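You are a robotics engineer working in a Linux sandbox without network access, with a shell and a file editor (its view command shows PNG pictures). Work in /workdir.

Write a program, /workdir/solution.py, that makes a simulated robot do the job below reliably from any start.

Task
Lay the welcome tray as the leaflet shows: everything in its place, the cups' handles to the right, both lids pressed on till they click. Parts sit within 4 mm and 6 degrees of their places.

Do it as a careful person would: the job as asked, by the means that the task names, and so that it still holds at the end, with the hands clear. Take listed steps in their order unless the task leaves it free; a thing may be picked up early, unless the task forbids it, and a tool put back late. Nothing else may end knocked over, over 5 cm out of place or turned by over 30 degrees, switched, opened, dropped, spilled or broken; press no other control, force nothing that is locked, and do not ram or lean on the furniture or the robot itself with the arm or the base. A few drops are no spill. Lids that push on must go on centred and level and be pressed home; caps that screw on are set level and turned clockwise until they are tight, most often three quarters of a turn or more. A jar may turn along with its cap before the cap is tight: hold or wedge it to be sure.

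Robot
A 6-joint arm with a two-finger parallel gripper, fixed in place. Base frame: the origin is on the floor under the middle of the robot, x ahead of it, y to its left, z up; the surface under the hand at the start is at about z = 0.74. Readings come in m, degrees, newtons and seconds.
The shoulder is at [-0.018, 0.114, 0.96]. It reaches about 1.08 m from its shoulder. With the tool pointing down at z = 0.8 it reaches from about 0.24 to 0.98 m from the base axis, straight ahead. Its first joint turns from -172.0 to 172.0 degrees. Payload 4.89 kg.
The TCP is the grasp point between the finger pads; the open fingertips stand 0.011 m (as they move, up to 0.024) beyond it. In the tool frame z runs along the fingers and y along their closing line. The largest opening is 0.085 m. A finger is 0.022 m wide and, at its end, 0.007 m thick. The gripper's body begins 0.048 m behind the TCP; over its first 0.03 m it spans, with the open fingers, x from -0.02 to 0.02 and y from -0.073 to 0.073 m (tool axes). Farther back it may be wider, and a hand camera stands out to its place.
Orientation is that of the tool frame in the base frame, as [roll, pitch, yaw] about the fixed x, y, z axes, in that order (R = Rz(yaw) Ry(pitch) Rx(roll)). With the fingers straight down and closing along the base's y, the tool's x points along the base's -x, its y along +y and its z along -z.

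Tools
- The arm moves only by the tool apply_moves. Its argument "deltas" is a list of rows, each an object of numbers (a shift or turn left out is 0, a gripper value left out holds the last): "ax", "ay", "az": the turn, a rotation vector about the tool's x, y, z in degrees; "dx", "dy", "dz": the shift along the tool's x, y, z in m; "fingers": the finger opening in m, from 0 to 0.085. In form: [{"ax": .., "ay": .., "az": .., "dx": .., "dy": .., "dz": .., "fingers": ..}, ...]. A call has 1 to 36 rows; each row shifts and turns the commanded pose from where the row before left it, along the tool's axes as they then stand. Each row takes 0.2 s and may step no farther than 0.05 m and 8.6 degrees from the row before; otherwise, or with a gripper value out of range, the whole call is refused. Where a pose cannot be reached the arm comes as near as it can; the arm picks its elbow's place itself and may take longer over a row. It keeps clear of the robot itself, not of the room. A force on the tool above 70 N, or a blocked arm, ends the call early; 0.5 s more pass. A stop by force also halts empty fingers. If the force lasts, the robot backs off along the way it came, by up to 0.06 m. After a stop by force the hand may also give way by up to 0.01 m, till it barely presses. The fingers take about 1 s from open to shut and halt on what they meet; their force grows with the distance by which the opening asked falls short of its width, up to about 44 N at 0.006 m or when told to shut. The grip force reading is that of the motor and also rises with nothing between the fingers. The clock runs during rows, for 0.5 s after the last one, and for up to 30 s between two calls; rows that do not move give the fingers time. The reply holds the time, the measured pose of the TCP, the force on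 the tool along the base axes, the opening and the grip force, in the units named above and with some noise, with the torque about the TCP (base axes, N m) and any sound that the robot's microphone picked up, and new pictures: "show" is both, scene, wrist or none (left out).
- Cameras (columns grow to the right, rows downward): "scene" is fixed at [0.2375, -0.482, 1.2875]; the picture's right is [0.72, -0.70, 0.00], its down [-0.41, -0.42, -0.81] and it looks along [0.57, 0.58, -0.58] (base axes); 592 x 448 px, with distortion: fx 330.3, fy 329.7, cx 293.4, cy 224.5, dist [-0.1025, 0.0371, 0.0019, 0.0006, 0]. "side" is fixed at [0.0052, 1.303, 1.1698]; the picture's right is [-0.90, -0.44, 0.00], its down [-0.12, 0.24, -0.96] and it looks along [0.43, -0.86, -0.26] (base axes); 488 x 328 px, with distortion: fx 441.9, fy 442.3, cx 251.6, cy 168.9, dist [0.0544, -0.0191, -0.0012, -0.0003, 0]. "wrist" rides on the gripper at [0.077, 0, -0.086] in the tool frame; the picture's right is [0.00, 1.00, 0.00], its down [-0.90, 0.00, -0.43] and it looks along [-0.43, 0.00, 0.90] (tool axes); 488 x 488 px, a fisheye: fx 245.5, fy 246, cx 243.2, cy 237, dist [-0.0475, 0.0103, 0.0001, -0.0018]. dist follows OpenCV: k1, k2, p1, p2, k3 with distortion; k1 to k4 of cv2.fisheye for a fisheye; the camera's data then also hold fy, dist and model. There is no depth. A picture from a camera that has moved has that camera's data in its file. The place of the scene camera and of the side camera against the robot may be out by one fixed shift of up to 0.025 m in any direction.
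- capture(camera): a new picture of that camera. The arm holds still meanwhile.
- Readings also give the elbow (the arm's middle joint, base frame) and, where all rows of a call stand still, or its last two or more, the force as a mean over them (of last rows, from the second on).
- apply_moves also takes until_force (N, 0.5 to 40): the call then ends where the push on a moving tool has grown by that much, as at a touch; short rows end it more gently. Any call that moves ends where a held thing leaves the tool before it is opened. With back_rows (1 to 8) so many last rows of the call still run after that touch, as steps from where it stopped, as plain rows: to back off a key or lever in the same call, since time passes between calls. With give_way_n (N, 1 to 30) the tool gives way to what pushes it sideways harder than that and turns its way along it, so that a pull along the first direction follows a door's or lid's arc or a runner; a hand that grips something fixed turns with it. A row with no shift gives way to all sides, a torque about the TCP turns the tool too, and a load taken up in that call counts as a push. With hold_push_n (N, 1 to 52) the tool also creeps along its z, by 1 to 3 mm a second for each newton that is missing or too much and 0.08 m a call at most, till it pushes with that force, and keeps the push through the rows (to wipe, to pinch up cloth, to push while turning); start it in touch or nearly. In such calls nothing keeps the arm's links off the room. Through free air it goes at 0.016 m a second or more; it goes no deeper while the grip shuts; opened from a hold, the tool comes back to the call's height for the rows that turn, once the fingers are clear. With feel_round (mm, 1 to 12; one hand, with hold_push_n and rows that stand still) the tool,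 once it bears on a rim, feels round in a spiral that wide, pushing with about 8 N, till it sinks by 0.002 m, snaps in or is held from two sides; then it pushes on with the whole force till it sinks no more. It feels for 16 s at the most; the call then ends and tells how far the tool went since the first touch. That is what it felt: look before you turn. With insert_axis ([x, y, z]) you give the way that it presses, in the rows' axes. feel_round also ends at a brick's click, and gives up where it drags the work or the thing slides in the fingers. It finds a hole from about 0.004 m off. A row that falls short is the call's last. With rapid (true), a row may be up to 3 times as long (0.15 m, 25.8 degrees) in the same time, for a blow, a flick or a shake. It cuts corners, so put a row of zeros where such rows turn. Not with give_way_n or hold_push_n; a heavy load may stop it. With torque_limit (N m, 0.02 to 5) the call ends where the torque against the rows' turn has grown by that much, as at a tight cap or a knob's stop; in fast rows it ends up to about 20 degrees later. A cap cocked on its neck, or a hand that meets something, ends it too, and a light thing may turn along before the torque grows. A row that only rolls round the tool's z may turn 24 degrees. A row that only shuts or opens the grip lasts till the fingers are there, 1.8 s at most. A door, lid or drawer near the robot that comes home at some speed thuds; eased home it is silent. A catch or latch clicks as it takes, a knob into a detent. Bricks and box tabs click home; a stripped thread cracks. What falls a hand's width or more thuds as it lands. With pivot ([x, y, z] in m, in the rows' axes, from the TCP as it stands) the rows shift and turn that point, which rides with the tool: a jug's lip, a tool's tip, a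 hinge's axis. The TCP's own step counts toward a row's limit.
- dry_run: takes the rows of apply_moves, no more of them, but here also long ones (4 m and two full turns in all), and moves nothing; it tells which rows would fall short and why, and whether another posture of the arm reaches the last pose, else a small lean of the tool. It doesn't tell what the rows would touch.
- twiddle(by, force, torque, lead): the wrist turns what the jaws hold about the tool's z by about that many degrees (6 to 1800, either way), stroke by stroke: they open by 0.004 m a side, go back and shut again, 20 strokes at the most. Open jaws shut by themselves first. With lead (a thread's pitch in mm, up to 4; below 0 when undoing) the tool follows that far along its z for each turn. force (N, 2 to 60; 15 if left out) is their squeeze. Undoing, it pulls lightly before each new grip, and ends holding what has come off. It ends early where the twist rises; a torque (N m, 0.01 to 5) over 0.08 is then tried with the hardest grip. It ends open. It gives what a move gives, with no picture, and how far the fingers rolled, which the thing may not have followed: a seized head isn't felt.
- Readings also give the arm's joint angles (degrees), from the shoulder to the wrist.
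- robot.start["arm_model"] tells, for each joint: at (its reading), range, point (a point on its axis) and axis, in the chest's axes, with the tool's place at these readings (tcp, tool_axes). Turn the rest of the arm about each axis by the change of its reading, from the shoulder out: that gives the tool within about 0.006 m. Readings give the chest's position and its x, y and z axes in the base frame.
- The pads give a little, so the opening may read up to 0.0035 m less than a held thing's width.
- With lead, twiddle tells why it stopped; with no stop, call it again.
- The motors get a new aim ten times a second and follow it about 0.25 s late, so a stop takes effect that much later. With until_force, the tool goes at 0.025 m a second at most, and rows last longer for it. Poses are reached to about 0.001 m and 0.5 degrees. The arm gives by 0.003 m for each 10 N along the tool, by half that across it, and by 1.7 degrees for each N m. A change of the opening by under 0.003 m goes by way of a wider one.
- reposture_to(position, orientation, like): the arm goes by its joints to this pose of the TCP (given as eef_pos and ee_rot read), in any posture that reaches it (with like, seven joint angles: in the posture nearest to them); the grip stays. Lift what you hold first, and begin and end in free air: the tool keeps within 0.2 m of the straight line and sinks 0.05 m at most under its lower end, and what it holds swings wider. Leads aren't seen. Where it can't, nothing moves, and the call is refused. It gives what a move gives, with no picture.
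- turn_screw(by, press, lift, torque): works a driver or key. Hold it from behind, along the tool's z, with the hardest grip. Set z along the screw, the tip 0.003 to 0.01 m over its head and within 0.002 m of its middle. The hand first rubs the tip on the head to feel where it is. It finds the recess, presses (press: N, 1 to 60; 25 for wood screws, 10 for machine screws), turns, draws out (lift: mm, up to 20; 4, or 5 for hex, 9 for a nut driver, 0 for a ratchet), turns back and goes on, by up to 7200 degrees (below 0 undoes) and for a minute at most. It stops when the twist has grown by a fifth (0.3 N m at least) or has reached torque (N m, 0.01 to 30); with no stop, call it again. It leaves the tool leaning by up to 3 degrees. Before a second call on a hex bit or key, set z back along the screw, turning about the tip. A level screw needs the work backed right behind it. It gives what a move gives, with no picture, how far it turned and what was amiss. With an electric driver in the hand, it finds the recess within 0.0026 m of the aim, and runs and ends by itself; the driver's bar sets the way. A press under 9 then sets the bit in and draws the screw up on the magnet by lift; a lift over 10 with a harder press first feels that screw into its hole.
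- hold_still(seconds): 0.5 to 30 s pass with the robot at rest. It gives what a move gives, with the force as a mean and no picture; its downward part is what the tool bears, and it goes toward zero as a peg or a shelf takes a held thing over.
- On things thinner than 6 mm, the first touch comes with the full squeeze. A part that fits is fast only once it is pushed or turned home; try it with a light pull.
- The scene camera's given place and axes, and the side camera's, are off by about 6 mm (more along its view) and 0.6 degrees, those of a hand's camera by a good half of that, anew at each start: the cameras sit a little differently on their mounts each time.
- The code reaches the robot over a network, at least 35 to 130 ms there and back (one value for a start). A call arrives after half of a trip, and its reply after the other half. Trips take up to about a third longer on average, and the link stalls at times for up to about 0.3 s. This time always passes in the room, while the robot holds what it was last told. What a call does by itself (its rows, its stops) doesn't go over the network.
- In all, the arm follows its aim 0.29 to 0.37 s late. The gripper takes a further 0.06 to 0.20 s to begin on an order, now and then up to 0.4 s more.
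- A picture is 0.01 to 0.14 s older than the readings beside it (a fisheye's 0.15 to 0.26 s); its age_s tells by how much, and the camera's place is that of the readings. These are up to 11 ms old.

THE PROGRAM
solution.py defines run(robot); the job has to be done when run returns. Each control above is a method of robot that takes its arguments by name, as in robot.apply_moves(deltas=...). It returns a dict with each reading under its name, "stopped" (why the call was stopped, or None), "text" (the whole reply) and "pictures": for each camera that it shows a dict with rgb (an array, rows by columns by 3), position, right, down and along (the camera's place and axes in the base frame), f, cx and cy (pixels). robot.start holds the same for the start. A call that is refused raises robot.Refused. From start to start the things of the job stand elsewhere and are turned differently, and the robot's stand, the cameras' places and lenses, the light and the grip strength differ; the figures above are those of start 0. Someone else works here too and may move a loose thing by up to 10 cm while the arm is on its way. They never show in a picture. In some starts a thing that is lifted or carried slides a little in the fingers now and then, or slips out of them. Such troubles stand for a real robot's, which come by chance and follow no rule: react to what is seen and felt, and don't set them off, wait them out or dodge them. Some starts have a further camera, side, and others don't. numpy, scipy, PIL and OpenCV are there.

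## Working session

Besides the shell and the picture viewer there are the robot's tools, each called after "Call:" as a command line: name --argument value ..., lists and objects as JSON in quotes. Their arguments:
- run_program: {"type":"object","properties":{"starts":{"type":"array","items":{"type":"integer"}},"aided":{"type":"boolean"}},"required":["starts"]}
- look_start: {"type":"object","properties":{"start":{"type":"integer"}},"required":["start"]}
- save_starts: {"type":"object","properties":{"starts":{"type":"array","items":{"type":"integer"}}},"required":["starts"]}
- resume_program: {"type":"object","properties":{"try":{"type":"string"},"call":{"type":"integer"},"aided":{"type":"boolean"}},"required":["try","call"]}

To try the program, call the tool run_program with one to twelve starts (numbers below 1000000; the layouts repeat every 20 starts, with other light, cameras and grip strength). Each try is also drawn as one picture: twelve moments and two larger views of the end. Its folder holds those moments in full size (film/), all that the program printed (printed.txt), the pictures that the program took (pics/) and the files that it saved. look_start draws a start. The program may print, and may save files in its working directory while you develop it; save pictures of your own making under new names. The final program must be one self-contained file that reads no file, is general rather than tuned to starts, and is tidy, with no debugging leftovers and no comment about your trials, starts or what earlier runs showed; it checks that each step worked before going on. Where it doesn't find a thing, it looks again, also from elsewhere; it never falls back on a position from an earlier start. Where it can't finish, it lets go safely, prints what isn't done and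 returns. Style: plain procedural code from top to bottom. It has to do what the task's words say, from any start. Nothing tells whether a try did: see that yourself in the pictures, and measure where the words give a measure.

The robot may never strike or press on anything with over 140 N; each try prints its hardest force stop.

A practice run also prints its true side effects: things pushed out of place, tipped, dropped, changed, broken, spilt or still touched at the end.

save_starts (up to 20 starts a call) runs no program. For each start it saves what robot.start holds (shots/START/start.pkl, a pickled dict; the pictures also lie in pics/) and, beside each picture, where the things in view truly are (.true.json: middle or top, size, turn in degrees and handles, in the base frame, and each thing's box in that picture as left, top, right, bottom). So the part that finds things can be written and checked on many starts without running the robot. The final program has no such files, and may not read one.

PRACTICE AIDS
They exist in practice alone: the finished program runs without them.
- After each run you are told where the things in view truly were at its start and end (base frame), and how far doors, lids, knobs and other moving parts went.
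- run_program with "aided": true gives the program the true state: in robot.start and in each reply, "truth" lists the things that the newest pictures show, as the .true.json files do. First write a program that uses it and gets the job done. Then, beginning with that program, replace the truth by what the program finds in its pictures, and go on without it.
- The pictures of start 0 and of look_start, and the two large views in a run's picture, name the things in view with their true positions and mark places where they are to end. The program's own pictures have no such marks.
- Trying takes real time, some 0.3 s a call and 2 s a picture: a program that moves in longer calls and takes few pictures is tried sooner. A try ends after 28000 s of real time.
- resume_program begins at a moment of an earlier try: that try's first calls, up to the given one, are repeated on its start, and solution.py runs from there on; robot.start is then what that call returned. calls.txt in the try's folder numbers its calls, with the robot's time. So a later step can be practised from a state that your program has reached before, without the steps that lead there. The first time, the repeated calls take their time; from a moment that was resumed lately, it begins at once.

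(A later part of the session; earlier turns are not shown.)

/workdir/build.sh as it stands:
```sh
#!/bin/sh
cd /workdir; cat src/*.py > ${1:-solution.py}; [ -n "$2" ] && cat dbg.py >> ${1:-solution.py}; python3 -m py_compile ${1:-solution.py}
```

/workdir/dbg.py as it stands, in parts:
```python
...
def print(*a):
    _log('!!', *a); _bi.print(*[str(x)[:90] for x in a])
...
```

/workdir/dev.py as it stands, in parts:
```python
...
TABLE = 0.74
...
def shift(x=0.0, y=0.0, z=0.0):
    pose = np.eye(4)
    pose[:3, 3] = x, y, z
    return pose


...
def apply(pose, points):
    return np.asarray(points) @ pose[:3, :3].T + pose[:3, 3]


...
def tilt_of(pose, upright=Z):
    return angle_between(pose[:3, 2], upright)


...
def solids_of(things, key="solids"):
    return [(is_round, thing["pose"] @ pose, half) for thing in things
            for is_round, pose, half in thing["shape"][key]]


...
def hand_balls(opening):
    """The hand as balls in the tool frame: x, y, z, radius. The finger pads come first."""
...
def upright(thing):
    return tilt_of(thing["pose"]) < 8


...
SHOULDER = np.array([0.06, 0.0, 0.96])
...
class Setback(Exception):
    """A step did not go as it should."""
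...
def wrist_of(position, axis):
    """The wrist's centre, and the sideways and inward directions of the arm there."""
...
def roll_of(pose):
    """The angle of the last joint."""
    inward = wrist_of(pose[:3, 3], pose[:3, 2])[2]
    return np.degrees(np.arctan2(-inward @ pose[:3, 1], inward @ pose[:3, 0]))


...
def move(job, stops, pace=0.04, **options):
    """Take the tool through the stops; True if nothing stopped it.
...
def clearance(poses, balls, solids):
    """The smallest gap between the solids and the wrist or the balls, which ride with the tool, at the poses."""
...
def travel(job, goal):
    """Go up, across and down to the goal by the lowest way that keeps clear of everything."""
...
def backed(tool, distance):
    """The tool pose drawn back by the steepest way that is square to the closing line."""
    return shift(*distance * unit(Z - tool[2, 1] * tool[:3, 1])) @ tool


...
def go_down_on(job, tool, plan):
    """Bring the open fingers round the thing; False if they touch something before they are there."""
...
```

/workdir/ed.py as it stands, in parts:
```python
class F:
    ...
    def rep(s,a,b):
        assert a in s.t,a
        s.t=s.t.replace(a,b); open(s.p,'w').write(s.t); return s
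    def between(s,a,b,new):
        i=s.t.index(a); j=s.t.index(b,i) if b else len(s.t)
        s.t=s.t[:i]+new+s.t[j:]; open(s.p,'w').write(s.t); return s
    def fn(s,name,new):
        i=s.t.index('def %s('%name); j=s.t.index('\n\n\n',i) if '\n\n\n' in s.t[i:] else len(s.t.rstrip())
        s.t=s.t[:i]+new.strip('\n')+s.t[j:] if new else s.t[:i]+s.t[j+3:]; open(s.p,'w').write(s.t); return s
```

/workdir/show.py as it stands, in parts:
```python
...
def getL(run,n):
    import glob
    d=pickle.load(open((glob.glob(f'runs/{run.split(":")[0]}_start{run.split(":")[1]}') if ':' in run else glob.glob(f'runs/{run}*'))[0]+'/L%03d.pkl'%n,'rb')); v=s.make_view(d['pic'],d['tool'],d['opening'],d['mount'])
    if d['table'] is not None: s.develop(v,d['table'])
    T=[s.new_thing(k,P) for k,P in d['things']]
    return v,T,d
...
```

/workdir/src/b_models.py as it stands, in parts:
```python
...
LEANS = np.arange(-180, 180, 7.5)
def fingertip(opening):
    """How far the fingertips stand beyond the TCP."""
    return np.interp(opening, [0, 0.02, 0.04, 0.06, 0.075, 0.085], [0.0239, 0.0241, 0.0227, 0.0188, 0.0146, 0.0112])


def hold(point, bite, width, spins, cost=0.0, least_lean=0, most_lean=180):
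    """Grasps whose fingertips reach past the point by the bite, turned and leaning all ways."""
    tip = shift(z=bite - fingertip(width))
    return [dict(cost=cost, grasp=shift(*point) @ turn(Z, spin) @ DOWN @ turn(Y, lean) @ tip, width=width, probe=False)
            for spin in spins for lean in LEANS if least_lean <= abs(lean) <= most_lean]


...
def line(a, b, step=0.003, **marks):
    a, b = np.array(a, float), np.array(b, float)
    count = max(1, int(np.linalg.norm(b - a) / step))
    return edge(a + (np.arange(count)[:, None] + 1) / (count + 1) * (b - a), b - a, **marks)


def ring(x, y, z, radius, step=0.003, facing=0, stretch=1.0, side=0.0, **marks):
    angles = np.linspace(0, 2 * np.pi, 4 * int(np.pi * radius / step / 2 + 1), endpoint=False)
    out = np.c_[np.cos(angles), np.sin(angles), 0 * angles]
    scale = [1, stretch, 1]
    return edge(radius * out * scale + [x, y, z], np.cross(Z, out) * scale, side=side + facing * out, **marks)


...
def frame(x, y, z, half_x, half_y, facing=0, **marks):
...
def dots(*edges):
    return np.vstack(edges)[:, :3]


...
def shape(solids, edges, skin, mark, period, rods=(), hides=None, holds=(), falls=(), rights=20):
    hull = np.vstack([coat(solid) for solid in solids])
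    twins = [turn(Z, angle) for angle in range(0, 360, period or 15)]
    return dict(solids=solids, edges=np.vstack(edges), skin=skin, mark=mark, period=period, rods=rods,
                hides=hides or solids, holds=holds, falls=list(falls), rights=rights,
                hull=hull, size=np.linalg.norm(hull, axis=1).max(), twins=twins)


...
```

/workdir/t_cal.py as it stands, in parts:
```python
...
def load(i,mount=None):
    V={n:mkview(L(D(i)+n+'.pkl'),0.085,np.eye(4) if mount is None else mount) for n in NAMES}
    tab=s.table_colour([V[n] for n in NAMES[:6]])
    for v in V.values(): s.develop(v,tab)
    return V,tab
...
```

```bash
cd /workdir && cat src/h_run.py; echo ------; cat dbg.py; echo -----; cat harn_inj.py; echo ----; cat t39.py; cat t37.py; cat t_plan.py
```

```text
# ---------------------------------------------------------------- the job

# The leaflet's steps: the part, the thing that it goes on, its place there, and how deep it sinks in.
STEPS = ([("rack", "tray", shift(*RACK_WELL, FLOOR), 0.009)]
         + [("divider", "rack", shift(x, 0, 0.004), 0.032) for x in (-0.025, 0.025)]
         + [(colour + " pack", "rack", shift(x, 0, 0.004), 0.054)
            for colour, x in (("red", -0.05), ("green", 0), ("yellow", 0.05))]
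         + [(kind + " canister", "tray", shift(*well, FLOOR), 0.009)
            for kind, well in zip(("coffee", "sugar"), CANISTER_WELLS)]
         + [("lid", kind + " canister", shift(z=0.052), 0.008) for kind in ("coffee", "sugar")]
         + [("milk", "tray", shift(*well, FLOOR), 0.009) for well in MILK_WELLS]
         + [("cup", "tray", shift(*well, FLOOR), 0.009) for well in CUP_WELLS]
         + [("spoon", "tray", shift(*rest, 0.0215), 0.005) for rest in SPOON_RESTS])


def goal_of(step):
    return step["base"]["pose"] @ step["place"]


def in_place(step):
    """Whether the step's part is well within the tolerance of its place; a lid that has clicked need only be there."""
    off = to_twist(inverse(goal_of(step)) @ nearest_twin(step["thing"], goal_of(step)))
    turned = off[3:] if step["thing"]["shape"]["period"] else off[3:5]
    slack = 2.5 if step["kind"] == "lid" else 1
    return np.linalg.norm(off[:3]) < 0.0032 * slack and np.degrees(np.linalg.norm(turned)) < 4 * slack


def inspect(job, step):
    """Look closely at the part that has been put in, from all sides if in doubt; the step is done if it sits right."""
    thing = step["thing"]
    for _ in range(2):
        view = close_look(job, step["base"]["pose"] @ step["tool"], step["width"])
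        if follow_tray(job, view):
            break
    sure = locate(job, thing, view) > ABSENT and in_place(step)
    if not sure:
        find_again(job, thing)
    step["done"] = not thing["lost"] and in_place(step)
    thing["base"] = None
    if step["done"]:
        thing["pose"] = nearest_twin(thing, goal_of(step))
        put_on(thing, step["base"])
    if sure:
        review(job, view)


def choose_part(job, step, steps):
    """The step's own part, else the free one of its kind that is nearest to the robot."""
    free = [thing for thing in loose_things(job)
            if thing["kind"] == step["kind"] and not any(thing is other["thing"] for other in steps)]
    return step["thing"] or min(free, key=lambda thing: (thing["lost"], np.linalg.norm(centre_of(thing) - SHOULDER)))


def crowding(job, thing, pose, within):
    """The other loose things that are that near to the thing at the pose; the nearest first."""
    hull = apply(pose, thing["shape"]["hull"])
    gaps = [(distance_to(solids_of([other]), hull).min(), other) for other in loose_things(job)
            if other is not thing and not other["lost"]]
    return [other for gap, other in sorted(gaps, key=lambda pair: pair[0]) if gap < within]


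def try_step(job, step, steps):
    """Bring the part to its place, or first make that possible; False if there is no way."""
    thing = step["thing"] = choose_part(job, step, steps)
    if thing["lost"] and thing["searches"] < 2:
        find_again(job, thing)
    if thing["lost"]:
        return False
    if any(set_aside(job, other) for other in crowding(job, thing, goal_of(step), 0.015)):
        return True
    goals = [(0, goal_of(step) @ twin) for twin in thing["shape"]["twins"]]
    holds = thing["shape"]["holds"] if upright(thing) or thing["kind"] == "divider" else []
    plan = plan_grasp(job, thing, holds, lambda grasp: goals)
    if not plan:
        loose = crowding(job, thing, goal_of(step), 0.05) + [thing] + crowding(job, thing, thing["pose"], 0.08)
        return any(set_aside(job, one) for one in loose)
    pick(job, thing, plan)
    seat = place(job, plan["goal"], step["depth"], step["base"])
    step["tool"], step["width"] = inverse(step["base"]["pose"]) @ seat, plan["width"]
    inspect(job, step)
    return True


def withdraw(job):
    """Set down whatever is still held, right where the hand is, and take the hand up clear of everything."""
    try:
        if job["held"]:
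            job["held"]["lost"] = True
            move(job, [raised(job["tool"], TABLE - job["tool"][2, 3])], 0.005, until_force=4)
    except Setback as setback:
        print(f"While setting it down: {setback}")
    let_go(job)
    move(job, [raised(job["tool"], max(0.0, TABLE + 0.2 - job["tool"][2, 3]))])


def recover(job):
    """After a setback: put down what is held, get clear, and look round."""
    thing = job["held"]
    try:
        if thing:
            plan = plan_rest(job, thing, [dict(cost=0, grasp=inverse(job["in hand"]), width=job["grip"], probe=False)])
            place(job, plan["goal"] if plan else thing["home"], 0.016)
            thing["lost"] = True
        else:
            let_go(job)
        for view in look_at(job, job["tool"][:2, 3], 0.27):
            review(job, view)
    except Setback:
        withdraw(job)


def do_step(job, step, steps):
    """Try the step a number of times, once the thing that it builds on is in place."""
    bases = [job["tray"]] + [other["thing"] for other in steps if other["done"]]
    step["base"] = next((base for base in bases if base["kind"] == step["on"]), None)
    for _ in range(10):
        try:
            if step["done"] or step["base"] is None or not try_step(job, step, steps):
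                return
        except Setback as setback:
            print(f"{step['kind']}: {setback}")
            recover(job)


def check_tray(job, steps):
    """Look over the tray, and closely at each part that does not seem to be in its place any more."""
    doubtful = []
    for view in look_at(job, job["tray"]["pose"][:2, 3], 0.27):
        follow_tray(job, view)
        for step in [step for step in steps if step["done"] and shows(view, step["thing"], job["things"])]:
            if locate(job, step["thing"], view) < PRESENT or not in_place(step):
                doubtful.append(step)
            carry_along(job, job["tray"])
    for step in doubtful:
        inspect(job, step)


def run(robot):
    job = dict(robot=robot, things=[], held=None, grip=0.0, aim=np.eye(4), mount=np.eye(4), table=None, heard=False)
    steps = [dict(kind=kind, on=on, place=pose, depth=depth, thing=None, done=False) for kind, on, pose, depth in STEPS]
    take_reading(job, robot.start)
    try:
        take_stock(job)
        for _ in range(3):
            for step in steps:
                do_step(job, step, steps)
            check_tray(job, steps)
            if all(step["done"] for step in steps):
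                break
    except (Setback, robot.Refused) as trouble:
        print(f"Giving up: {trouble}")
    withdraw(job)
    left = [step["kind"] for step in steps if not step["done"]]
    print("Not done: " + ", ".join(left) if left else "The tray is laid.")
------


# ================================================================ development only
import pickle as _pk, time as _tm, builtins as _bi, traceback as _tb
_N = dict(look=0, call=0)
def _log(*a):
    with open('log.txt', 'a') as f: _bi.print(*a, file=f)
def print(*a):
    _log('!!', *a); _bi.print(*[str(x)[:90] for x in a])
def _mm(v): return np.round(np.asarray(v) * 1000, 1).tolist()
def _tw(a, b):
    t = to_twist(inverse(a) @ b); return '%s %s' % (_mm(t[:3]), np.round(np.degrees(t[3:]), 1).tolist())
def _wrap(name, after, before=lambda *a, **k: None):
    f = globals()[name]
    def g(*a, **k):
        b = before(*a, **k); t0 = _tm.process_time(); r = f(*a, **k); _N['dt'] = _tm.process_time() - t0; after(r, b, *a, **k); return r
    globals()[name] = g
def _reading(r, b, job, x):
    _N['call'] += 1
    snd = [l for l in x['text'].split('\n') if l.startswith(('heard', 'felt', 'feel'))]
    st = x['stopped'] or ''
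    if st or snd or b != bool(job['held']) or abs(x['opening'] - _N.get('op', 0)) > .001 and x['grasp_force'] > 3:
        _log('    #%d t%.0f' % (_N['call'] - 1, x['clock']), x['eef_pos'], 'F', x['wrist_force'], 'op', x['opening'], x['grasp_force'], '|', 'touch' if 'as much as was asked' in st else st[:200], *snd, 'LOST' if b != bool(job['held']) else '')
    _N['op'] = x['opening']
_take = take_reading
def take_reading(job, x):
    b = bool(job['held'])
    try: _take(job, x)
    finally: _reading(None, b, job, x)
_wrap('send', lambda r, b, job, rows, **o: 'feel_round' in o and _log('    FEEL', job['reading']['eef_pos'], job['reading']['text'].split('\n')[-1][:250]))
def _look(v, b, job):
    _N['look'] += 1
    _pk.dump(dict(pic=job['reading']['pictures']['wrist'], opening=job['reading']['opening'], mount=job['mount'], table=job['table'], tool=job['tool'], call=_N['call'] - 1, truth=job['reading'].get('truth'),
                  things=[(t['kind'], t['pose']) for t in job['things']], held=[i for i, t in enumerate(job['things']) if t is job['held']]), open('L%03d.pkl' % _N['look'], 'wb'))
_wrap('look', _look)
_wrap('take_stock', lambda r, b, job: _log('stock #%d' % (_N['call'] - 1), ' '.join('%s%.0f' % (t['kind'][:2], 100 * t.get('likeness', 0)) for t in job['things']), _tw(np.eye(4), job['mount'])))
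_wrap('locate', lambda r, b, job, t, v: _log('  L%d locate ' % _N['look'], t['kind'], '%.2f' % r, _tw(b, t['pose']), 'at', _mm(t['pose'][:3, 3])), lambda job, t, v: t['pose'])
def _truth(job, t):
    word = t['kind'].split()[0]; h = t['shape']['hull']; c = apply(t['pose'], (h.min(0) + h.max(0)) / 2)
    near = [x for x in job['reading'].get('truth') or [] if isinstance(x, dict) and word in x['name'] and 'stand' not in x['name'] and 'centre' in x]
    if not near: return ''
    x = min(near, key=lambda x: np.linalg.norm(x['centre'] - c)); return 'truth err %s tilt %s' % (_mm(c - x['centre']), x.get('tilt'))
_wrap('find_again', lambda r, b, job, t: _log('  L%d FOUND' % _N['look'], not t['lost'], t['kind'], 'tilt %.0f' % tilt_of(t['pose']), _mm(centre_of(t)), 'moved', _mm(centre_of(t) - b), _truth(job, t)), lambda job, t: centre_of(t))
_wrap('search_fallen', lambda r, b, t, V, T, mid: _log('    L%d search' % _N['look'], t['kind'], len(V), _mm(mid), '%.2f tilt %.0f' % (r['likeness'], tilt_of(r['pose'])), _mm(centre_of(r)), '%.0fs' % _N['dt']))
_wrap('set_aside', lambda *a: None, lambda job, t: _log(' ASIDE', t['kind'], '#%d' % (_N['call'] - 1)))
_wrap('follow_tray', lambda r, b, job, v: _log('  L%d tray %.2f' % (_N['look'], likeness(job['tray'], [v], job['things'])[0]), _tw(b, job['tray']['pose'])), lambda job, v: job['tray']['pose'])
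_wrap('fit_in_hand', lambda r, b, job, v, *a: _log('  L%d in hand %.2f>%.2f' % (_N['look'], b[1], likeness(job['held'], [v], job['things'])[0]), '' if b[0] is job['held']['pose'] else 'SLID ' + _tw(b[0], job['held']['pose'])), lambda job, v, *a: (job['held']['pose'], likeness(job['held'], [v], job['things'])[0]))
def _plan(r, b, job, t, goals, *a):
    if not r: return _log('  NO PLAN', t['kind'], '%.0fs' % _N['dt'])
    _log('  plan cost %.1f lean %.0f>%.0f rolls %.0f %.0f tilt %.0f>%.0f at' % (r['cost'], tilt_of(t['pose'] @ r['grasp'], -Z), tilt_of(r['goal'] @ r['grasp'], -Z), roll_of(t['pose'] @ r['grasp']), roll_of(r['goal'] @ r['grasp']), tilt_of(t['pose']), tilt_of(r['goal'])), _mm(r['grasp'][:3, 3]), 'w %.3f open %.3f' % (r['width'], r['opening']), 'from', _mm(t['pose'][:3, 3]), '%.0fs' % _N['dt'])
_wrap('plan_grasp', _plan)
_wrap('try_step', lambda *a, **k: None, lambda job, *a: _log('STEP', a[0]['kind'], '#%d t%.0f' % (_N['call'] - 1, job['reading']['clock'])))
_wrap('check_tray', lambda *a, **k: None, lambda job, *a: _log('CHECK', '#%d t%.0f' % (_N['call'] - 1, job['reading']['clock'])))
_wrap('press_home', lambda r, b, job, seat, depth, clicks: _log('  home', r, 'off seat', _mm((job['tool'] - seat)[:3, 3])))
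_wrap('inspect', lambda r, b, job, step: _log('  inspect', step['done'], _tw(goal_of(step), step['thing']['pose'])))
_wrap('move', lambda r, b, job, stops, pace=0, **o: o.get('until_force') == 3 and job['held'] and _log('    mouth', r, _mm((job['tool'] - stops[-1])[:3, 3])))
_run = run
def run(robot):
    try: _run(robot); _log('END calls', _N['call'], 'looks', _N['look'], 'cpu %.0f' % _tm.process_time())
    except Exception: _log(_tb.format_exc()); raise
-----


# ================================================================ development only: deliberate drops
_pick, _dropped, _rng = pick, [], []
def pick(job, thing, plan):
    _pick(job, thing, plan)
    if not _rng: _rng.append(np.random.default_rng(int(abs(job['tray']['pose'][0, 3]) * 1e6)))
    rng, kind = _rng[0], thing['kind']
    if any(thing is t for t in _dropped): return
    _dropped.append(thing)
    if rng.uniform() > _RATE.get(kind.split()[-1], 0): return
    move(job, [raised(job['tool'], rng.uniform(.03, .06))], 0.025)
    if kind == 'spoon': tilt = turn(X, rng.choice([-1, 1]) * rng.uniform(0, 55)) @ turn(Y, rng.uniform(-15, 15))
    elif kind == 'divider': tilt = turn(X, rng.normal(0, 4)) @ turn(Y, rng.normal(0, 6))
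    else:
        a = rng.uniform(0, 6.28); tilt = turn([np.cos(a), np.sin(a), 0], rng.uniform(25, 50))
    tip = shift(z=.02); goal = job['tool'] @ tip @ tilt @ inverse(tip)
    hull = apply(job['in hand'], thing['shape']['hull'])
    for extra in (0, .01, .02, .03):
        g = raised(goal, extra)
        if reachable(g) and clearance([g], np.vstack([hand_balls(plan['opening']), np.c_[hull, 0 * hull[:, 0]]]), obstacles(job, [thing])) > .008:
            move(job, [raised(job['tool'], extra + 1e-4), g], .02); break
    job['held'], thing['lost'] = None, True
    set_fingers(job, job['grip'] + .012)
    _log('DROPPED', kind)
    raise Setback('dropped on purpose')
----
from t37 import *
import multiprocessing as mp,os,time
S=pickle.load(open('v/s19.pkl','rb'))
def get(key): st,n=key.split(':'); return next(x for x in S if x['run']=='019:'+st and x['n']==int(n))
def setup(x):
    V,T,d=sc(x['run'],x['n'],x['k']); same=[t for t in T if t['kind']==x['kind']]
    def bad(t):
        c=s.centre_of(t); near=min([np.linalg.norm(np.array(y['centre'])-c) for y in x['tr']],default=9)
        return s.likeness(t,V,T)[0] if any(s.share_in_sight(v,t,T)>.5 for v in V) else .5
    th=min(same,key=bad); th['home']=th['pose']; return V,th,[t for t in T if t is not th]
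def work(key):
    x=get(key); V,th,O=setup(x); f=s.search_fallen(th,V,O,x['mid']); return f['likeness'],f['pose']
if __name__=='__main__':
    keys=sys.argv[1:]; R=mp.Pool(2).map(work,keys,1); ims=[]
    C=pickle.load(open('v/c39.pkl','rb')) if os.path.exists('v/c39.pkl') else {}
    for key,(like,P) in zip(keys,R):
        x=get(key); V,th,O=setup(x); f=dict(th,pose=P); C[key]=P; c=s.centre_of(f)
        d=min([np.linalg.norm(y['centre']-c) for y in x['tr']],default=9)
        print(key,x['kind'],'was %.2f now %.2f tilt %.0f'%(x['like'],like,s.tilt_of(P)),(c*1e3).round(),'truth %.0f mm'%(d*1e3),[round(float(s.share_in_sight(v,f,O)),1) for v in V])
        for v in sorted(V,key=lambda v:-s.share_in_sight(v,f,O))[:2]:
            im=crop(v,[f],c,45,3); cv2.putText(im,key,(5,15),0,.5,(0,0,255)); ims.append(im)
    pickle.dump(C,open('v/c39.pkl','wb')); grid(ims,6)
from show import *
def sc(run,n,k=4):
    V=[getL(run,i) for i in range(n-k+1,n+1)]; return [v[0] for v in V],V[-1][1],V[-1][2]
if __name__=='__main__':
    V,T,d=sc('019:1',231)
    for i,t in enumerate(T):
        if t['kind']=='cup': print(i,(s.centre_of(t)*1e3).round(),s.tilt_of(t['pose']))
    cups=[t for t in T if t['kind']=='cup']; th=max(cups,key=lambda t:t['pose'][2,3]); O=[t for t in T if t is not th]
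    f=s.search_fallen(th,V,O,np.array([.776,-.322])); print(f['likeness'],s.centre_of(f),s.tilt_of(f['pose']),[round(s.share_in_sight(v,f,O),2) for v in V],s.likeness(f,V,O))
    ims=[crop(v,[f]+O,s.centre_of(f),60,3) for v in V[:3]]
    V,T,d=sc('019:0',191); th=[t for t in T if t['kind']=='spoon' and t['pose'][2,3]>.77][0]; O=[t for t in T if t is not th]
    f=s.search_fallen(th,V,O,np.array([.772,-.135])); print(f['likeness'],s.centre_of(f),s.tilt_of(f['pose']),[round(s.share_in_sight(v,f,O),2) for v in V],s.likeness(f,V,O))
    ims+=[crop(v,[f],s.centre_of(f),60,3) for v in V[:3]]
    grid(ims,3)
import dev2 as s, numpy as np, pickle, time, sys
def scene(i):
    T=[s.new_thing(k,P) for k,P in pickle.load(open(f'v/det{i}.pkl','rb'))]
    pl=[t['pose'][:2,3] for t in T if t['kind']!='leaflet']
    for st in list(T): T+=[s.new_thing(st['kind'].split()[0],st['pose']@x) for x in st['shape'].get('slots',[])]
    return dict(things=T,held=None,area=(np.min(pl,0),np.max(pl,0)))
if __name__=='__main__':
  for i in eval(sys.argv[1]):
    job=scene(i); T=job['things']; out=[]; t0=time.time()
    steps=[dict(kind=k,on=on,place=p,depth=d,thing=None) for k,on,p,d in s.STEPS]
    for st in steps:
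        base=next(t for t in T if t['kind']==st['on']); t=st['thing']=s.choose_part(job,st,steps); kind=st['kind']
        G=[(0,base['pose']@st['place']@w) for w in t['shape']['twins']]
        p=s.plan_grasp(job,t,lambda g:G)
        out.append(kind[:2]+('NONE' if p is None else '%.1f'%p['cost']+('/%.0f'%l if (l:=s.angle_between(p['grasp'][:3,2],-s.Z))>1 else '')))
        t['base']=base; t['pose']=base['pose']@st['place']
    print(i,' '.join(out),'%.0fs'%(time.time()-t0),flush=True)
```

```bash
cd /workdir && ls; cat lg.py | head -30; ls runs 2>/dev/null | tail -5; grep -n -i "blocked" $(ls -d */019*/*1* 2>/dev/null | head -1)/log.txt 2>/dev/null | head
```

```text
__pycache__
build.sh
cal1.py
collect.py
cols.pkl
dbg.py
dev.py
dev2.py
drops.py
ds19.py
ed.py
fitted.pkl
geo.py
harn_arm.py
harn_drop.py
harn_inj.py
k0.npy
lg.py
lib0.py
mont.py
mounts.pkl
pics
runs
shots
show.py
solution.py
src
src_014
start0
stats.py
t1.py
t10.py
t11.py
t12.py
t13.py
t14.py
t15.py
t16.py
t17.py
t18.py
t19.py
t2.py
t20.py
t21.py
t22.py
t23.py
t24.py
t25.py
t26.py
t27.py
t28.py
t29.py
t3.py
t30.py
t31.py
t32.py
t33.py
t34.py
t35.py
t36.py
t37.py
t38.py
t39.py
t4.py
t5.py
t6.py
t7.py
t8.py
t9.py
t_cal.py
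t_col.py
t_det.py
t_fit.py
t_plan.py
tomo.py
v
import sys,re
run,st=sys.argv[1].split(':'); a=int(sys.argv[2]) if len(sys.argv)>2 else 0; b=int(sys.argv[3]) if len(sys.argv)>3 else 99999
full=len(sys.argv)>4
for i,l in enumerate(open(f'runs/{run}_start{st}/log.txt')):
    if not a<=i<b: continue
    if not full and (re.match(r'    #|    mouth|  L\d+ tray|  home True|    L\d+ search',l) or ('in hand' in l and 'SLID' not in l) or (' locate ' in l and float(re.search(r' (\d\.\d\d) ',l).group(1))>.5)): continue
    l=re.sub(r'(\d{2,})\.\d\b',r'\1',l.rstrip()).replace('-0.0,','0,').replace('0.0,','0,').replace(', ',',')
    l=re.sub(r' rolls \S+ \S+','',l).replace('plan cost','plan').replace('  ',' ')
    print(i,l[:150])
019_start1
019_start2
019_start3
019_start4
019_start6
```

```bash
cd /workdir && cat show.py
```

```text
import dev as s, numpy as np, pickle, cv2, sys
from mont import grid
from t_cal import draw
def getL(run,n):
    import glob
    d=pickle.load(open((glob.glob(f'runs/{run.split(":")[0]}_start{run.split(":")[1]}') if ':' in run else glob.glob(f'runs/{run}*'))[0]+'/L%03d.pkl'%n,'rb')); v=s.make_view(d['pic'],d['tool'],d['opening'],d['mount'])
    if d['table'] is not None: s.develop(v,d['table'])
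    T=[s.new_thing(k,P) for k,P in d['things']]
    return v,T,d
def crop(v,T,c,half=80,scale=3):
    im=draw(v,T,scale); p=(s.project(v,np.array(c))*scale).astype(int); h=half*scale
    im=cv2.copyMakeBorder(im,h,h,h,h,cv2.BORDER_CONSTANT); p=np.clip(p,0,488*scale); return im[p[1]:p[1]+2*h,p[0]:p[0]+2*h].copy()
if __name__=='__main__':
    ims=[]
    for a in sys.argv[2:]:
        v,T,d=getL(sys.argv[1],int(a.rstrip('zr')))
        im=crop(v,T,s.apply(d['tool'],[0,0,.04])) if 'z' in a else draw(v,[] if 'r' in a else T,1)[:400].copy()
        cv2.putText(im,a,(5,15),0,.5,(0,0,255)); ims.append(im)
    grid(ims,3)
```

```bash
cd /workdir && grep -n -i -B4 "blocked" runs/019_start1/log.txt | cut -c1-260 | head -40; echo; grep -n -B6 "fell short" runs/019_start4/log.txt | cut -c1-220 | head -20; ls runs/019_start1 | grep -v pkl; grep -n -i "blocked" runs/019_start1/calls.txt | cut -c1-300 | head -5
```

```text
35-    L34 search divider 4 [518.1, 434.5] 0.91 tilt 72 [517.9, 435.7, 765.5] 29s
36-  L34 FOUND True divider tilt 72 [517.9, 435.7, 765.5] moved [-0.1, 1.2, 0.8] truth err [-0.1, 1.7, 0.5] tilt 70
37-  plan cost 12.0 lean 71>38 rolls 105 -106 tilt 72>180 at [-20.6, -0.0, -4.8] w 0.050 open 0.066 from [517.9, 410.1, 757.1] 4s
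38-  L35 locate  divider 0.87 [-0.4, -0.2, -1.1] [-0.2, -0.0, 0.1] at [518.1, 408.9, 757.1]
39:    #134 t350 [0.5166, 0.3975, 0.784] F [-0.5, -0.7, 0.4] op 0.0659 0.1 | stopped in row 8: the arm was blocked (forearm on something outside); the commanded pose is now the measured one 
--
42-    L40 search divider 4 [518.0, 434.6] 0.92 tilt 72 [518.0, 435.6, 765.2] 26s
43-  L40 FOUND True divider tilt 72 [518.0, 435.6, 765.2] moved [-0.0, 1.0, -0.4] truth err [-0.0, 1.6, 0.2] tilt 70
44-  plan cost 14.1 lean 71>38 rolls 105 -106 tilt 72>180 at [-20.6, -0.0, -4.8] w 0.050 open 0.066 from [517.9, 409.9, 756.7] 3s
45-  L41 locate  divider 0.87 [-0.4, -0.4, -1.1] [-0.6, -0.0, 0.2] at [518.3, 408.7, 756.7]
46:    #161 t424 [0.5165, 0.3976, 0.7831] F [-0.2, -0.5, 0.6] op 0.0666 0.1 | stopped in row 8: the arm was blocked (forearm on something outside); the commanded pose is now the measured one 
--
56-    L52 search divider 4 [518.0, 434.4] 0.92 tilt 71 [518.0, 434.7, 765.0] 27s
57-  L52 FOUND True divider tilt 71 [518.0, 434.7, 765.0] moved [0.1, 0.3, 0.1] truth err [0.0, 0.7, -0.0] tilt 70
58-  plan cost 16.4 lean 71>38 rolls 104 -106 tilt 71>180 at [-20.6, -0.0, -4.8] w 0.050 open 0.066 from [518.0, 409.1, 756.3] 2s
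59-  L53 locate  divider 0.87 [-0.2, -0.1, -0.5] [-0.0, -0.0, 0.0] at [518.1, 408.6, 756.3]
60:    #214 t571 [0.5164, 0.3976, 0.7866] F [0.5, 0.1, -0.1] op 0.0664 0.0 | stopped in row 6: the arm was blocked (forearm on something outside); the commanded pose is now the measured one 
--
70-    L64 search divider 4 [518.0, 434.4] 0.91 tilt 72 [517.9, 434.7, 765.0] 20s
71-  L64 FOUND True divider tilt 72 [517.9, 434.7, 765.0] moved [-0.1, 0.3, -0.0] truth err [-0.1, 0.7, -0.0] tilt 70
72-  plan cost 18.1 lean 70>38 rolls 104 -106 tilt 72>180 at [-20.6, -0.0, -4.8] w 0.050 open 0.066 from [517.9, 409.0, 756.6] 2s
73-  L65 locate  divider 0.86 [-0.1, -0.1, -0.3] [-0.1, -0.0, 0.0] at [518.0, 408.8, 756.6]
74:    #263 t701 [0.5156, 0.397, 0.7825] F [-0.3, 0.4, 0.4] op 0.0661 0.1 | stopped in row 8: the arm was blocked (forearm on something outside); the commanded pose is now the measured one 

244-  L129 locate  milk 0.92 [-0.3, -0.0, 0.0] [-0.0, -0.0, 0.0] at [719.9, 266.6, 748.0]
245-  inspect True [0.2, -0.0, 0.0] [0.0, 0.0, -0.1]
246-STEP milk #550 t1226
247-  plan cost 0.3 lean 0>0 rolls 5 3 tilt 0>0 at [0.0, 0.0, 35.9] w 0.037 open 0.053 from [495.0, 174.3, 740.0] 1s
248-  L130 locate  milk 0.91 [0.4, 0.2, -0.0] [0.0, 0.0, -0.0] at [495.4, 174.5, 740.0]
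249-    #557 t1240 [0.4954, 0.1733, 0.7761] F [0.3, -0.3, 2.5] op 0.0361 15.8 |  
250:!! milk: the arm fell short
calls.txt
film
film.png
log.txt
pics
printed.txt
solution.py
```

```bash
cd /workdir && sed -n '133,137p;556,563p' runs/019_start1/calls.txt | cut -c1-400; echo; sed -n '556,564p' runs/019_start4/calls.txt | cut -c1-400; sed -n 248,262p runs/019_start4/log.txt | cut -c1-200
```

```text
133 347.1 s apply_moves
134 350.1 s apply_moves
135 351.1 s apply_moves
136 352.8 s apply_moves
137 354.9 s apply_moves
556 1354.5 s apply_moves
557 1356.0 s apply_moves
558 1357.2 s apply_moves
559 1358.3 s apply_moves
560 1359.6 s apply_moves
561 1361.2 s apply_moves
562 1362.1 s apply_moves
563 1363.2 s apply_moves

556 1238.1 s apply_moves
557 1240.4 s apply_moves
558 1241.5 s apply_moves
559 1243.7 s apply_moves
560 1246.2 s apply_moves
561 1247.3 s apply_moves
562 1248.5 s apply_moves
563 1251.8 s apply_moves
564 1252.7 s apply_moves
  L130 locate  milk 0.91 [0.4, 0.2, -0.0] [0.0, 0.0, -0.0] at [495.4, 174.5, 740.0]
    #557 t1240 [0.4954, 0.1733, 0.7761] F [0.3, -0.3, 2.5] op 0.0361 15.8 |  
!! milk: the arm fell short
  plan cost 0.5 lean 2>0 rolls 2 -17 tilt 2>0 at [-0.2, -0.3, 36.1] w 0.036 open 0.052 from [722.1, 177.5, 796.5] 0s
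  L132 in hand 0.78>0.78 
    mouth True [0.5, 0.1, 0.6]
    #569 t1261 [0.4843, 0.3812, 0.7765] F [0.0, -0.1, 0.6] op 0.0362 16.0 | touch 
  home True off seat [0.5, 0.1, -1.6]
STEP milk #574 t1268
    L137 search milk 4 [483.7, 381.4] 0.87 tilt 0 [484.4, 381.1, 758.6] 8s
  L137 FOUND True milk tilt 0 [484.4, 381.1, 758.6] moved [0.7, -0.4, -2.0] truth err [0.4, 0.1, 0.0] tilt 0
  plan cost 0.3 lean 0>0 rolls -2 3 tilt 0>0 at [0.0, 0.0, 35.9] w 0.037 open 0.053 from [484.4, 381.1, 740.0] 1s
  L138 locate  milk 0.91 [-0.3, 0.2, -0.0] [0.0, 0.0, -0.0] at [484.1, 381.0, 740.0]
    #593 t1304 [0.4839, 0.3813, 0.7759] F [-0.3, -0.8, 0.1] op 0.0369 20.1 |  
  L140 tray 0.79 [-0.2, 0.2, 0.0] [-0.0, 0.0, -0.1]
```

```bash
cd /workdir && export OMP_NUM_THREADS=1 OPENBLAS_NUM_THREADS=1 && ./build.sh dev.py && python3 show.py 019:4 129 131 140 && python3 - <<'E'
import pickle,numpy as np
for n in (129,131,132,140):
    d=pickle.load(open(f'runs/019_start4/L{n}.pkl','rb')); print(n,d['call'],d['tool'][:3,3].round(4))
d=pickle.load(open(f'runs/019_start4/L131.pkl','rb'))
for k,P in d['things']: print(k,(P[:3,3]*1e3).round(),round(float(np.degrees(np.arccos(min(1,P[2,2]))))))
E
cat runs/019_start4/printed.txt | tail -20 | cut -c1-200
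```

```text
129 550 [0.7207 0.2658 0.8642]
131 558 [0.4955 0.1733 0.7761]
132 565 [0.4839 0.3802 0.8138]
140 598 [0.7191 0.1763 0.8131]
tray [704. 132. 740.] 0
leaflet [1000.  202.  740.] 0
red pack [792. 270. 752.] 0
green pack [795. 220. 752.] 0
yellow pack [795. 170. 752.] 0
cup [ 846. -169.  740.] 0
cup [ 910. -269.  740.] 0
coffee canister [794.  82. 748.] 0
sugar canister [794.  -3. 748.] 0
milk [720. 267. 748.] 0
milk [495. 173. 740.] 0
milk [804. 446. 740.] 0
milk [596. 660. 740.] 0
rack [794. 220. 748.] 0
lid [796.  -3. 800.] 0
lid [794.  81. 800.] 0
divider stand [619. 535. 740.] 0
spoon stand [ 561. -220.  740.] 0
divider [819. 161. 770.] 91
divider [794. 196. 752.] 0
spoon [ 582. -198.  750.] 0
spoon [ 582. -242.  750.] 0
rack: dropped on purpose
divider: dropped on purpose
divider: something has been moved
divider: the fingers missed it
divider: dropped on purpose
divider: something has shifted
sugar canister: dropped on purpose
milk: the arm fell short
cup: dropped on purpose
spoon: dropped on purpose
spoon: dropped on purpose
Not done: divider, cup, cup
```

View /workdir/v/a.png

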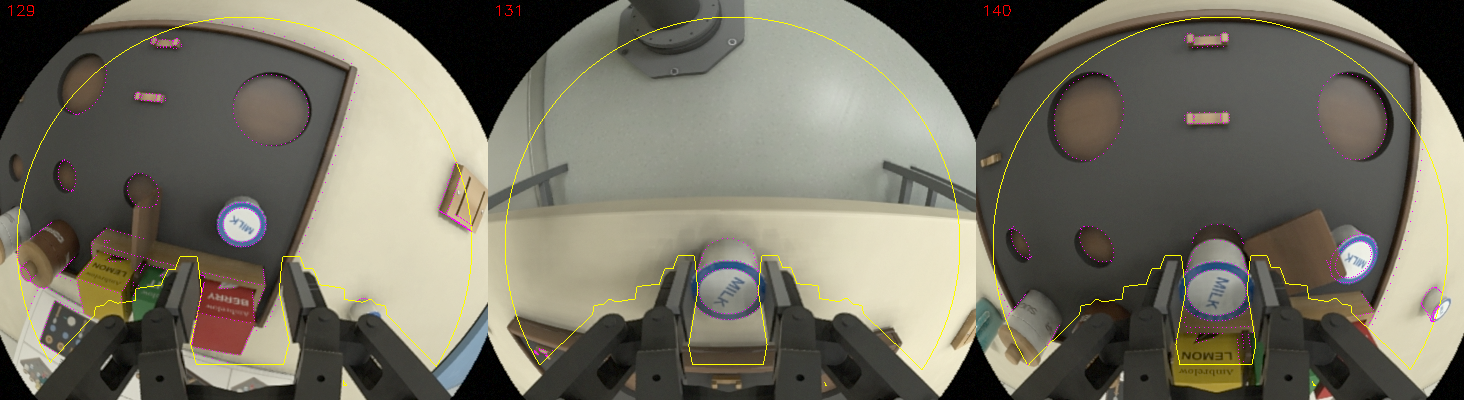

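```bash
cd /workdir && export OMP_NUM_THREADS=1 OPENBLAS_NUM_THREADS=1 && cat > t40.py <<'E'
from show import *
v,T,d=getL('019:1',35)
th=[t for t in T if t['kind']=='divider' and s.tilt_of(t['pose'])>30][0]
for h in th['shape']['holds']:
    if np.abs(h['grasp'][:3,3]*1e3-[-20.6,0,-4.8]).max()<.2:
        tool=th['pose']@h['grasp']; tool[:3,3]=[0.5166, 0.3975, 0.784]
        c,side,inw=s.wrist_of(tool[:3,3],tool[:3,2]); w1=c+.0997*inw-.1333*side
        print('axis',tool[:3,2].round(2),'side.axis',round(side@tool[:3,2],2),'centre',c.round(3),'w1',w1.round(3),'inward',inw.round(2),'roll',s.roll_of(tool), s.clearance([tool],s.hand_balls(.066),s.solids_of([t for t in T if t is not th])+[s.TABLE_TOP]))
print([(t['kind'],(t['pose'][:2,3]*1e3).round().tolist()) for t in T])
E
python3 t40.py
```

```text
axis [ 0.01  0.94 -0.33] side.axis 0.94 centre [0.514 0.169 0.864] w1 [0.428 0.029 0.839] inward [-0.97 -0.08 -0.25] roll -75.60409514181674 -0.027218190810750473
axis [ 0.01  0.94 -0.33] side.axis 0.94 centre [0.514 0.169 0.864] w1 [0.428 0.029 0.839] inward [-0.97 -0.08 -0.25] roll 104.39590485818329 0.013113333681175218
[('tray', [581.0, 59.0]), ('leaflet', [889.0, 91.0]), ('red pack', [834.0, 432.0]), ('green pack', [758.0, 365.0]), ('yellow pack', [639.0, 564.0]), ('cup', [736.0, -426.0]), ('cup', [788.0, -239.0]), ('coffee canister', [590.0, -315.0]), ('sugar canister', [655.0, -211.0]), ('milk', [685.0, 326.0]), ('milk', [397.0, 192.0]), ('milk', [476.0, 519.0]), ('milk', [445.0, 327.0]), ('rack', [670.0, 149.0]), ('lid', [536.0, -221.0]), ('lid', [430.0, -232.0]), ('divider stand', [518.0, 435.0]), ('spoon stand', [461.0, -320.0]), ('divider', [518.0, 410.0]), ('divider', [518.0, 459.0]), ('spoon', [482.0, -298.0]), ('spoon', [482.0, -342.0])]
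```

```bash
cd /workdir && cp -r src src_019 && cat > e1.py <<'E'
from ed import F
# 1 arm limits
F('e_arm').rep('''    return (0.16 - slack < stretch < 0.797 + slack and np.hypot(*(centre - SHOULDER)[:2]) > 0.21 - slack
            and abs(roll_of(pose)) < 160 + 1000 * slack)''','''    return (0.16 - slack < stretch < 0.797 + slack and np.hypot(*(centre - SHOULDER)[:2]) > 0.21 - slack
            and abs(roll_of(pose)) < 160 + 1000 * slack and abs(side @ pose[:3, 2]) < 0.8 + 10 * slack)''')
F('e_arm').rep('np.full(3, 0.06)','np.full(3, 0.075)')
F('e_arm').rep('''            for stops in (ends[:1], detour + ends[1:], [goal]):
                if np.abs(stops[-1] - job["tool"]).max() > 0.004 and not move(job, stops, 0.025 if held else 0.04):
                    raise Setback(job["reading"]["stopped"])
''','''            pace, guard = 0.025 if held else 0.04, dict(until_force=8) if held or goal[2, 3] < TABLE + 0.1 else {}
            for stops, options in ((ends[:1], {}), (detour + ends[1:], {}), ([goal], guard)):
                if np.abs(stops[-1] - job["aim"]).max() > 0.004 and not move(job, stops, pace, **options):
                    raise Setback("the arm was stopped on its way")
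''')
F('g_handle').rep('if tool[2, 2] < -0.3 and abs(tool[2, 1]) < 0.72]','if tilt_of(tool, -Z) < MOST_LEAN and abs(tool[2, 1]) < 0.72]')
F('g_handle').rep('if total < best["cost"] and tool[2, 2] < 0:','if total < best["cost"] and tilt_of(tool, -Z) < MOST_LEAN:')
F('g_handle').rep('LEANS[np.abs(LEANS) < 85]','LEANS[np.abs(LEANS) < MOST_LEAN]')
F('g_handle').rep('''# ---------------------------------------------------------------- choosing a grasp
''','''# ---------------------------------------------------------------- choosing a grasp

MOST_LEAN = 62

''')
F('g_handle').rep('''tilt, height = tilt_of(pose), apply(pose, centre)[2] - TABLE''','''tilt, height = min(tilt_of(pose @ twin) for twin in shape["twins"]), apply(pose, centre)[2] - TABLE''')
F('g_handle').fn('go_down_on','''def go_down_on(job, tool, plan):
    """Bring the open fingers round the thing; False if they touch something before they are there."""
    if tilt_of(tool, -Z) > 31:
        travel(job, backed(tool, 0.06))
    free = (move(job, [backed(tool, job["tool"][2, 3] - tool[2, 3])], 0.02)
            and all(move(job, [backed(tool, distance)], 0.01, until_force=5) for distance in (0.006, 0)))
    reached = free or np.linalg.norm((job["tool"] - tool)[:3, 3]) < 0.003
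    if reached and plan["probe"]:
        advance = fingertip(plan["width"]) - fingertip(plan["opening"])
        touched = not move(job, [backed(tool, -0.004 - advance)], 0.001, until_force=3)
        move(job, [job["tool"] @ shift(z=-advance) if touched else tool])
    return reached
''')
F('h_run').rep('''    holds = thing["shape"]["holds"] if upright(thing) or thing["kind"] == "divider" else []
''','''    holds = [one for one in thing["shape"]["holds"] if upright(thing) and not one["probe"] or one["width"] < 0.005]
''')
F('b_models').rep('holds, falls, 0)','holds, falls, 2)')
# 4
F('c_vision').rep('others = [other for other in things if other is not thing]\n    ray','others = [other for other in things if other is not thing and not other["lost"]]\n    ray')
# 7 spoon
F('b_models').rep('def frame(x, y, z, half_x, half_y, facing=0, **marks):','def frame(x, y, z, half_x, half_y, facing=0, side=0.0, **marks):')
F('b_models').rep('sides.append(line(middle - along, middle + along, side=facing * out, **marks))','sides.append(line(middle - along, middle + along, side=side + facing * out, **marks))')
F('b_models').between('    edges = [frame(0, -0.0225, 0.0085','    holds = [hold((0, y, 0.005)','''    edges = [ring(0, 0.0398, 0.007, 0.0117, stretch=1.4, weight=0.5)]
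    for z, out in ((0.0087, Z), (0.0003, -Z)):
        edges += [frame(0, -0.0225, z, 0.0057, 0.0342, facing=-1), frame(0, -0.0225, z, 0.0057, 0.0342, side=-out)]
    wood = [frame(0, -0.0225, z, 0.003, 0.031, step=0.006) for z in (0, 0.009)]
    wood += [line([x, -0.054, 0.0045], [x, 0.009, 0.0045], 0.006) for x in (-0.006, 0.006)]
    skin = dict(wood=dots(*wood), steel=dots(ring(0, 0.04, 0.007, 0.007, stretch=1.4)))
''')
E
cat ed.py; PYTHONPATH=. python3 e1.py; sed -n '/^def spoon_shape/,/^def stand_shape/p' src/b_models.py
```

```text
class F:
    def __init__(s,name): s.p='/workdir/src/'+name+'.py'; s.t=open(s.p).read()
    def rep(s,a,b):
        assert a in s.t,a
        s.t=s.t.replace(a,b); open(s.p,'w').write(s.t); return s
    def between(s,a,b,new):
        i=s.t.index(a); j=s.t.index(b,i) if b else len(s.t)
        s.t=s.t[:i]+new+s.t[j:]; open(s.p,'w').write(s.t); return s
    def fn(s,name,new):
        i=s.t.index('def %s('%name); j=s.t.index('\n\n\n',i) if '\n\n\n' in s.t[i:] else len(s.t.rstrip())
        s.t=s.t[:i]+new.strip('\n')+s.t[j:] if new else s.t[:i]+s.t[j+3:]; open(s.p,'w').write(s.t); return s
def spoon_shape():
    handle, bowl = box(0, -0.0225, 0, 0.009, 0.006, 0.0345), box(0, 0.04, 0.001, 0.007, 0.011, 0.017)
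    edges = [ring(0, 0.0398, 0.007, 0.0117, stretch=1.4, weight=0.5)]
    for z, out in ((0.0087, Z), (0.0003, -Z)):
        edges += [frame(0, -0.0225, z, 0.0057, 0.0342, facing=-1), frame(0, -0.0225, z, 0.0057, 0.0342, side=-out)]
    wood = [frame(0, -0.0225, z, 0.003, 0.031, step=0.006) for z in (0, 0.009)]
    wood += [line([x, -0.054, 0.0045], [x, 0.009, 0.0045], 0.006) for x in (-0.006, 0.006)]
    skin = dict(wood=dots(*wood), steel=dots(ring(0, 0.04, 0.007, 0.007, stretch=1.4)))
    holds = [hold((0, y, 0.005), bite, 0.012, (90, 270), cost + 60 * abs(y + 0.021), most_lean=30)
             for bite, cost in ((0.005, 0), (0.003, 0.9)) for y in (-0.021, -0.026, -0.016)]
    holds += [pinch(shift(0, y, 0.0045) @ turn(Y, roll) @ shift(z=-0.003), 0.009 if roll % 180 else 0.012, cost)
              for roll in range(0, 360, 90) for y, cost in ((-0.021, 1.5), (-0.046, 2.5), (0.0, 2.5))]
    falls = tilted((35, 90, 145), (0, 180)) + tilted([180]) + tilted((12, 168), (90, 270))
    return shape([handle, bowl], edges, skin, ("wood", np.array([0, -0.0225, 0.009]), 0.008), 360, [], [handle],
                 sum(holds, []), falls, 70)


def stand_shape(plate, solids, part, slots, period):
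```

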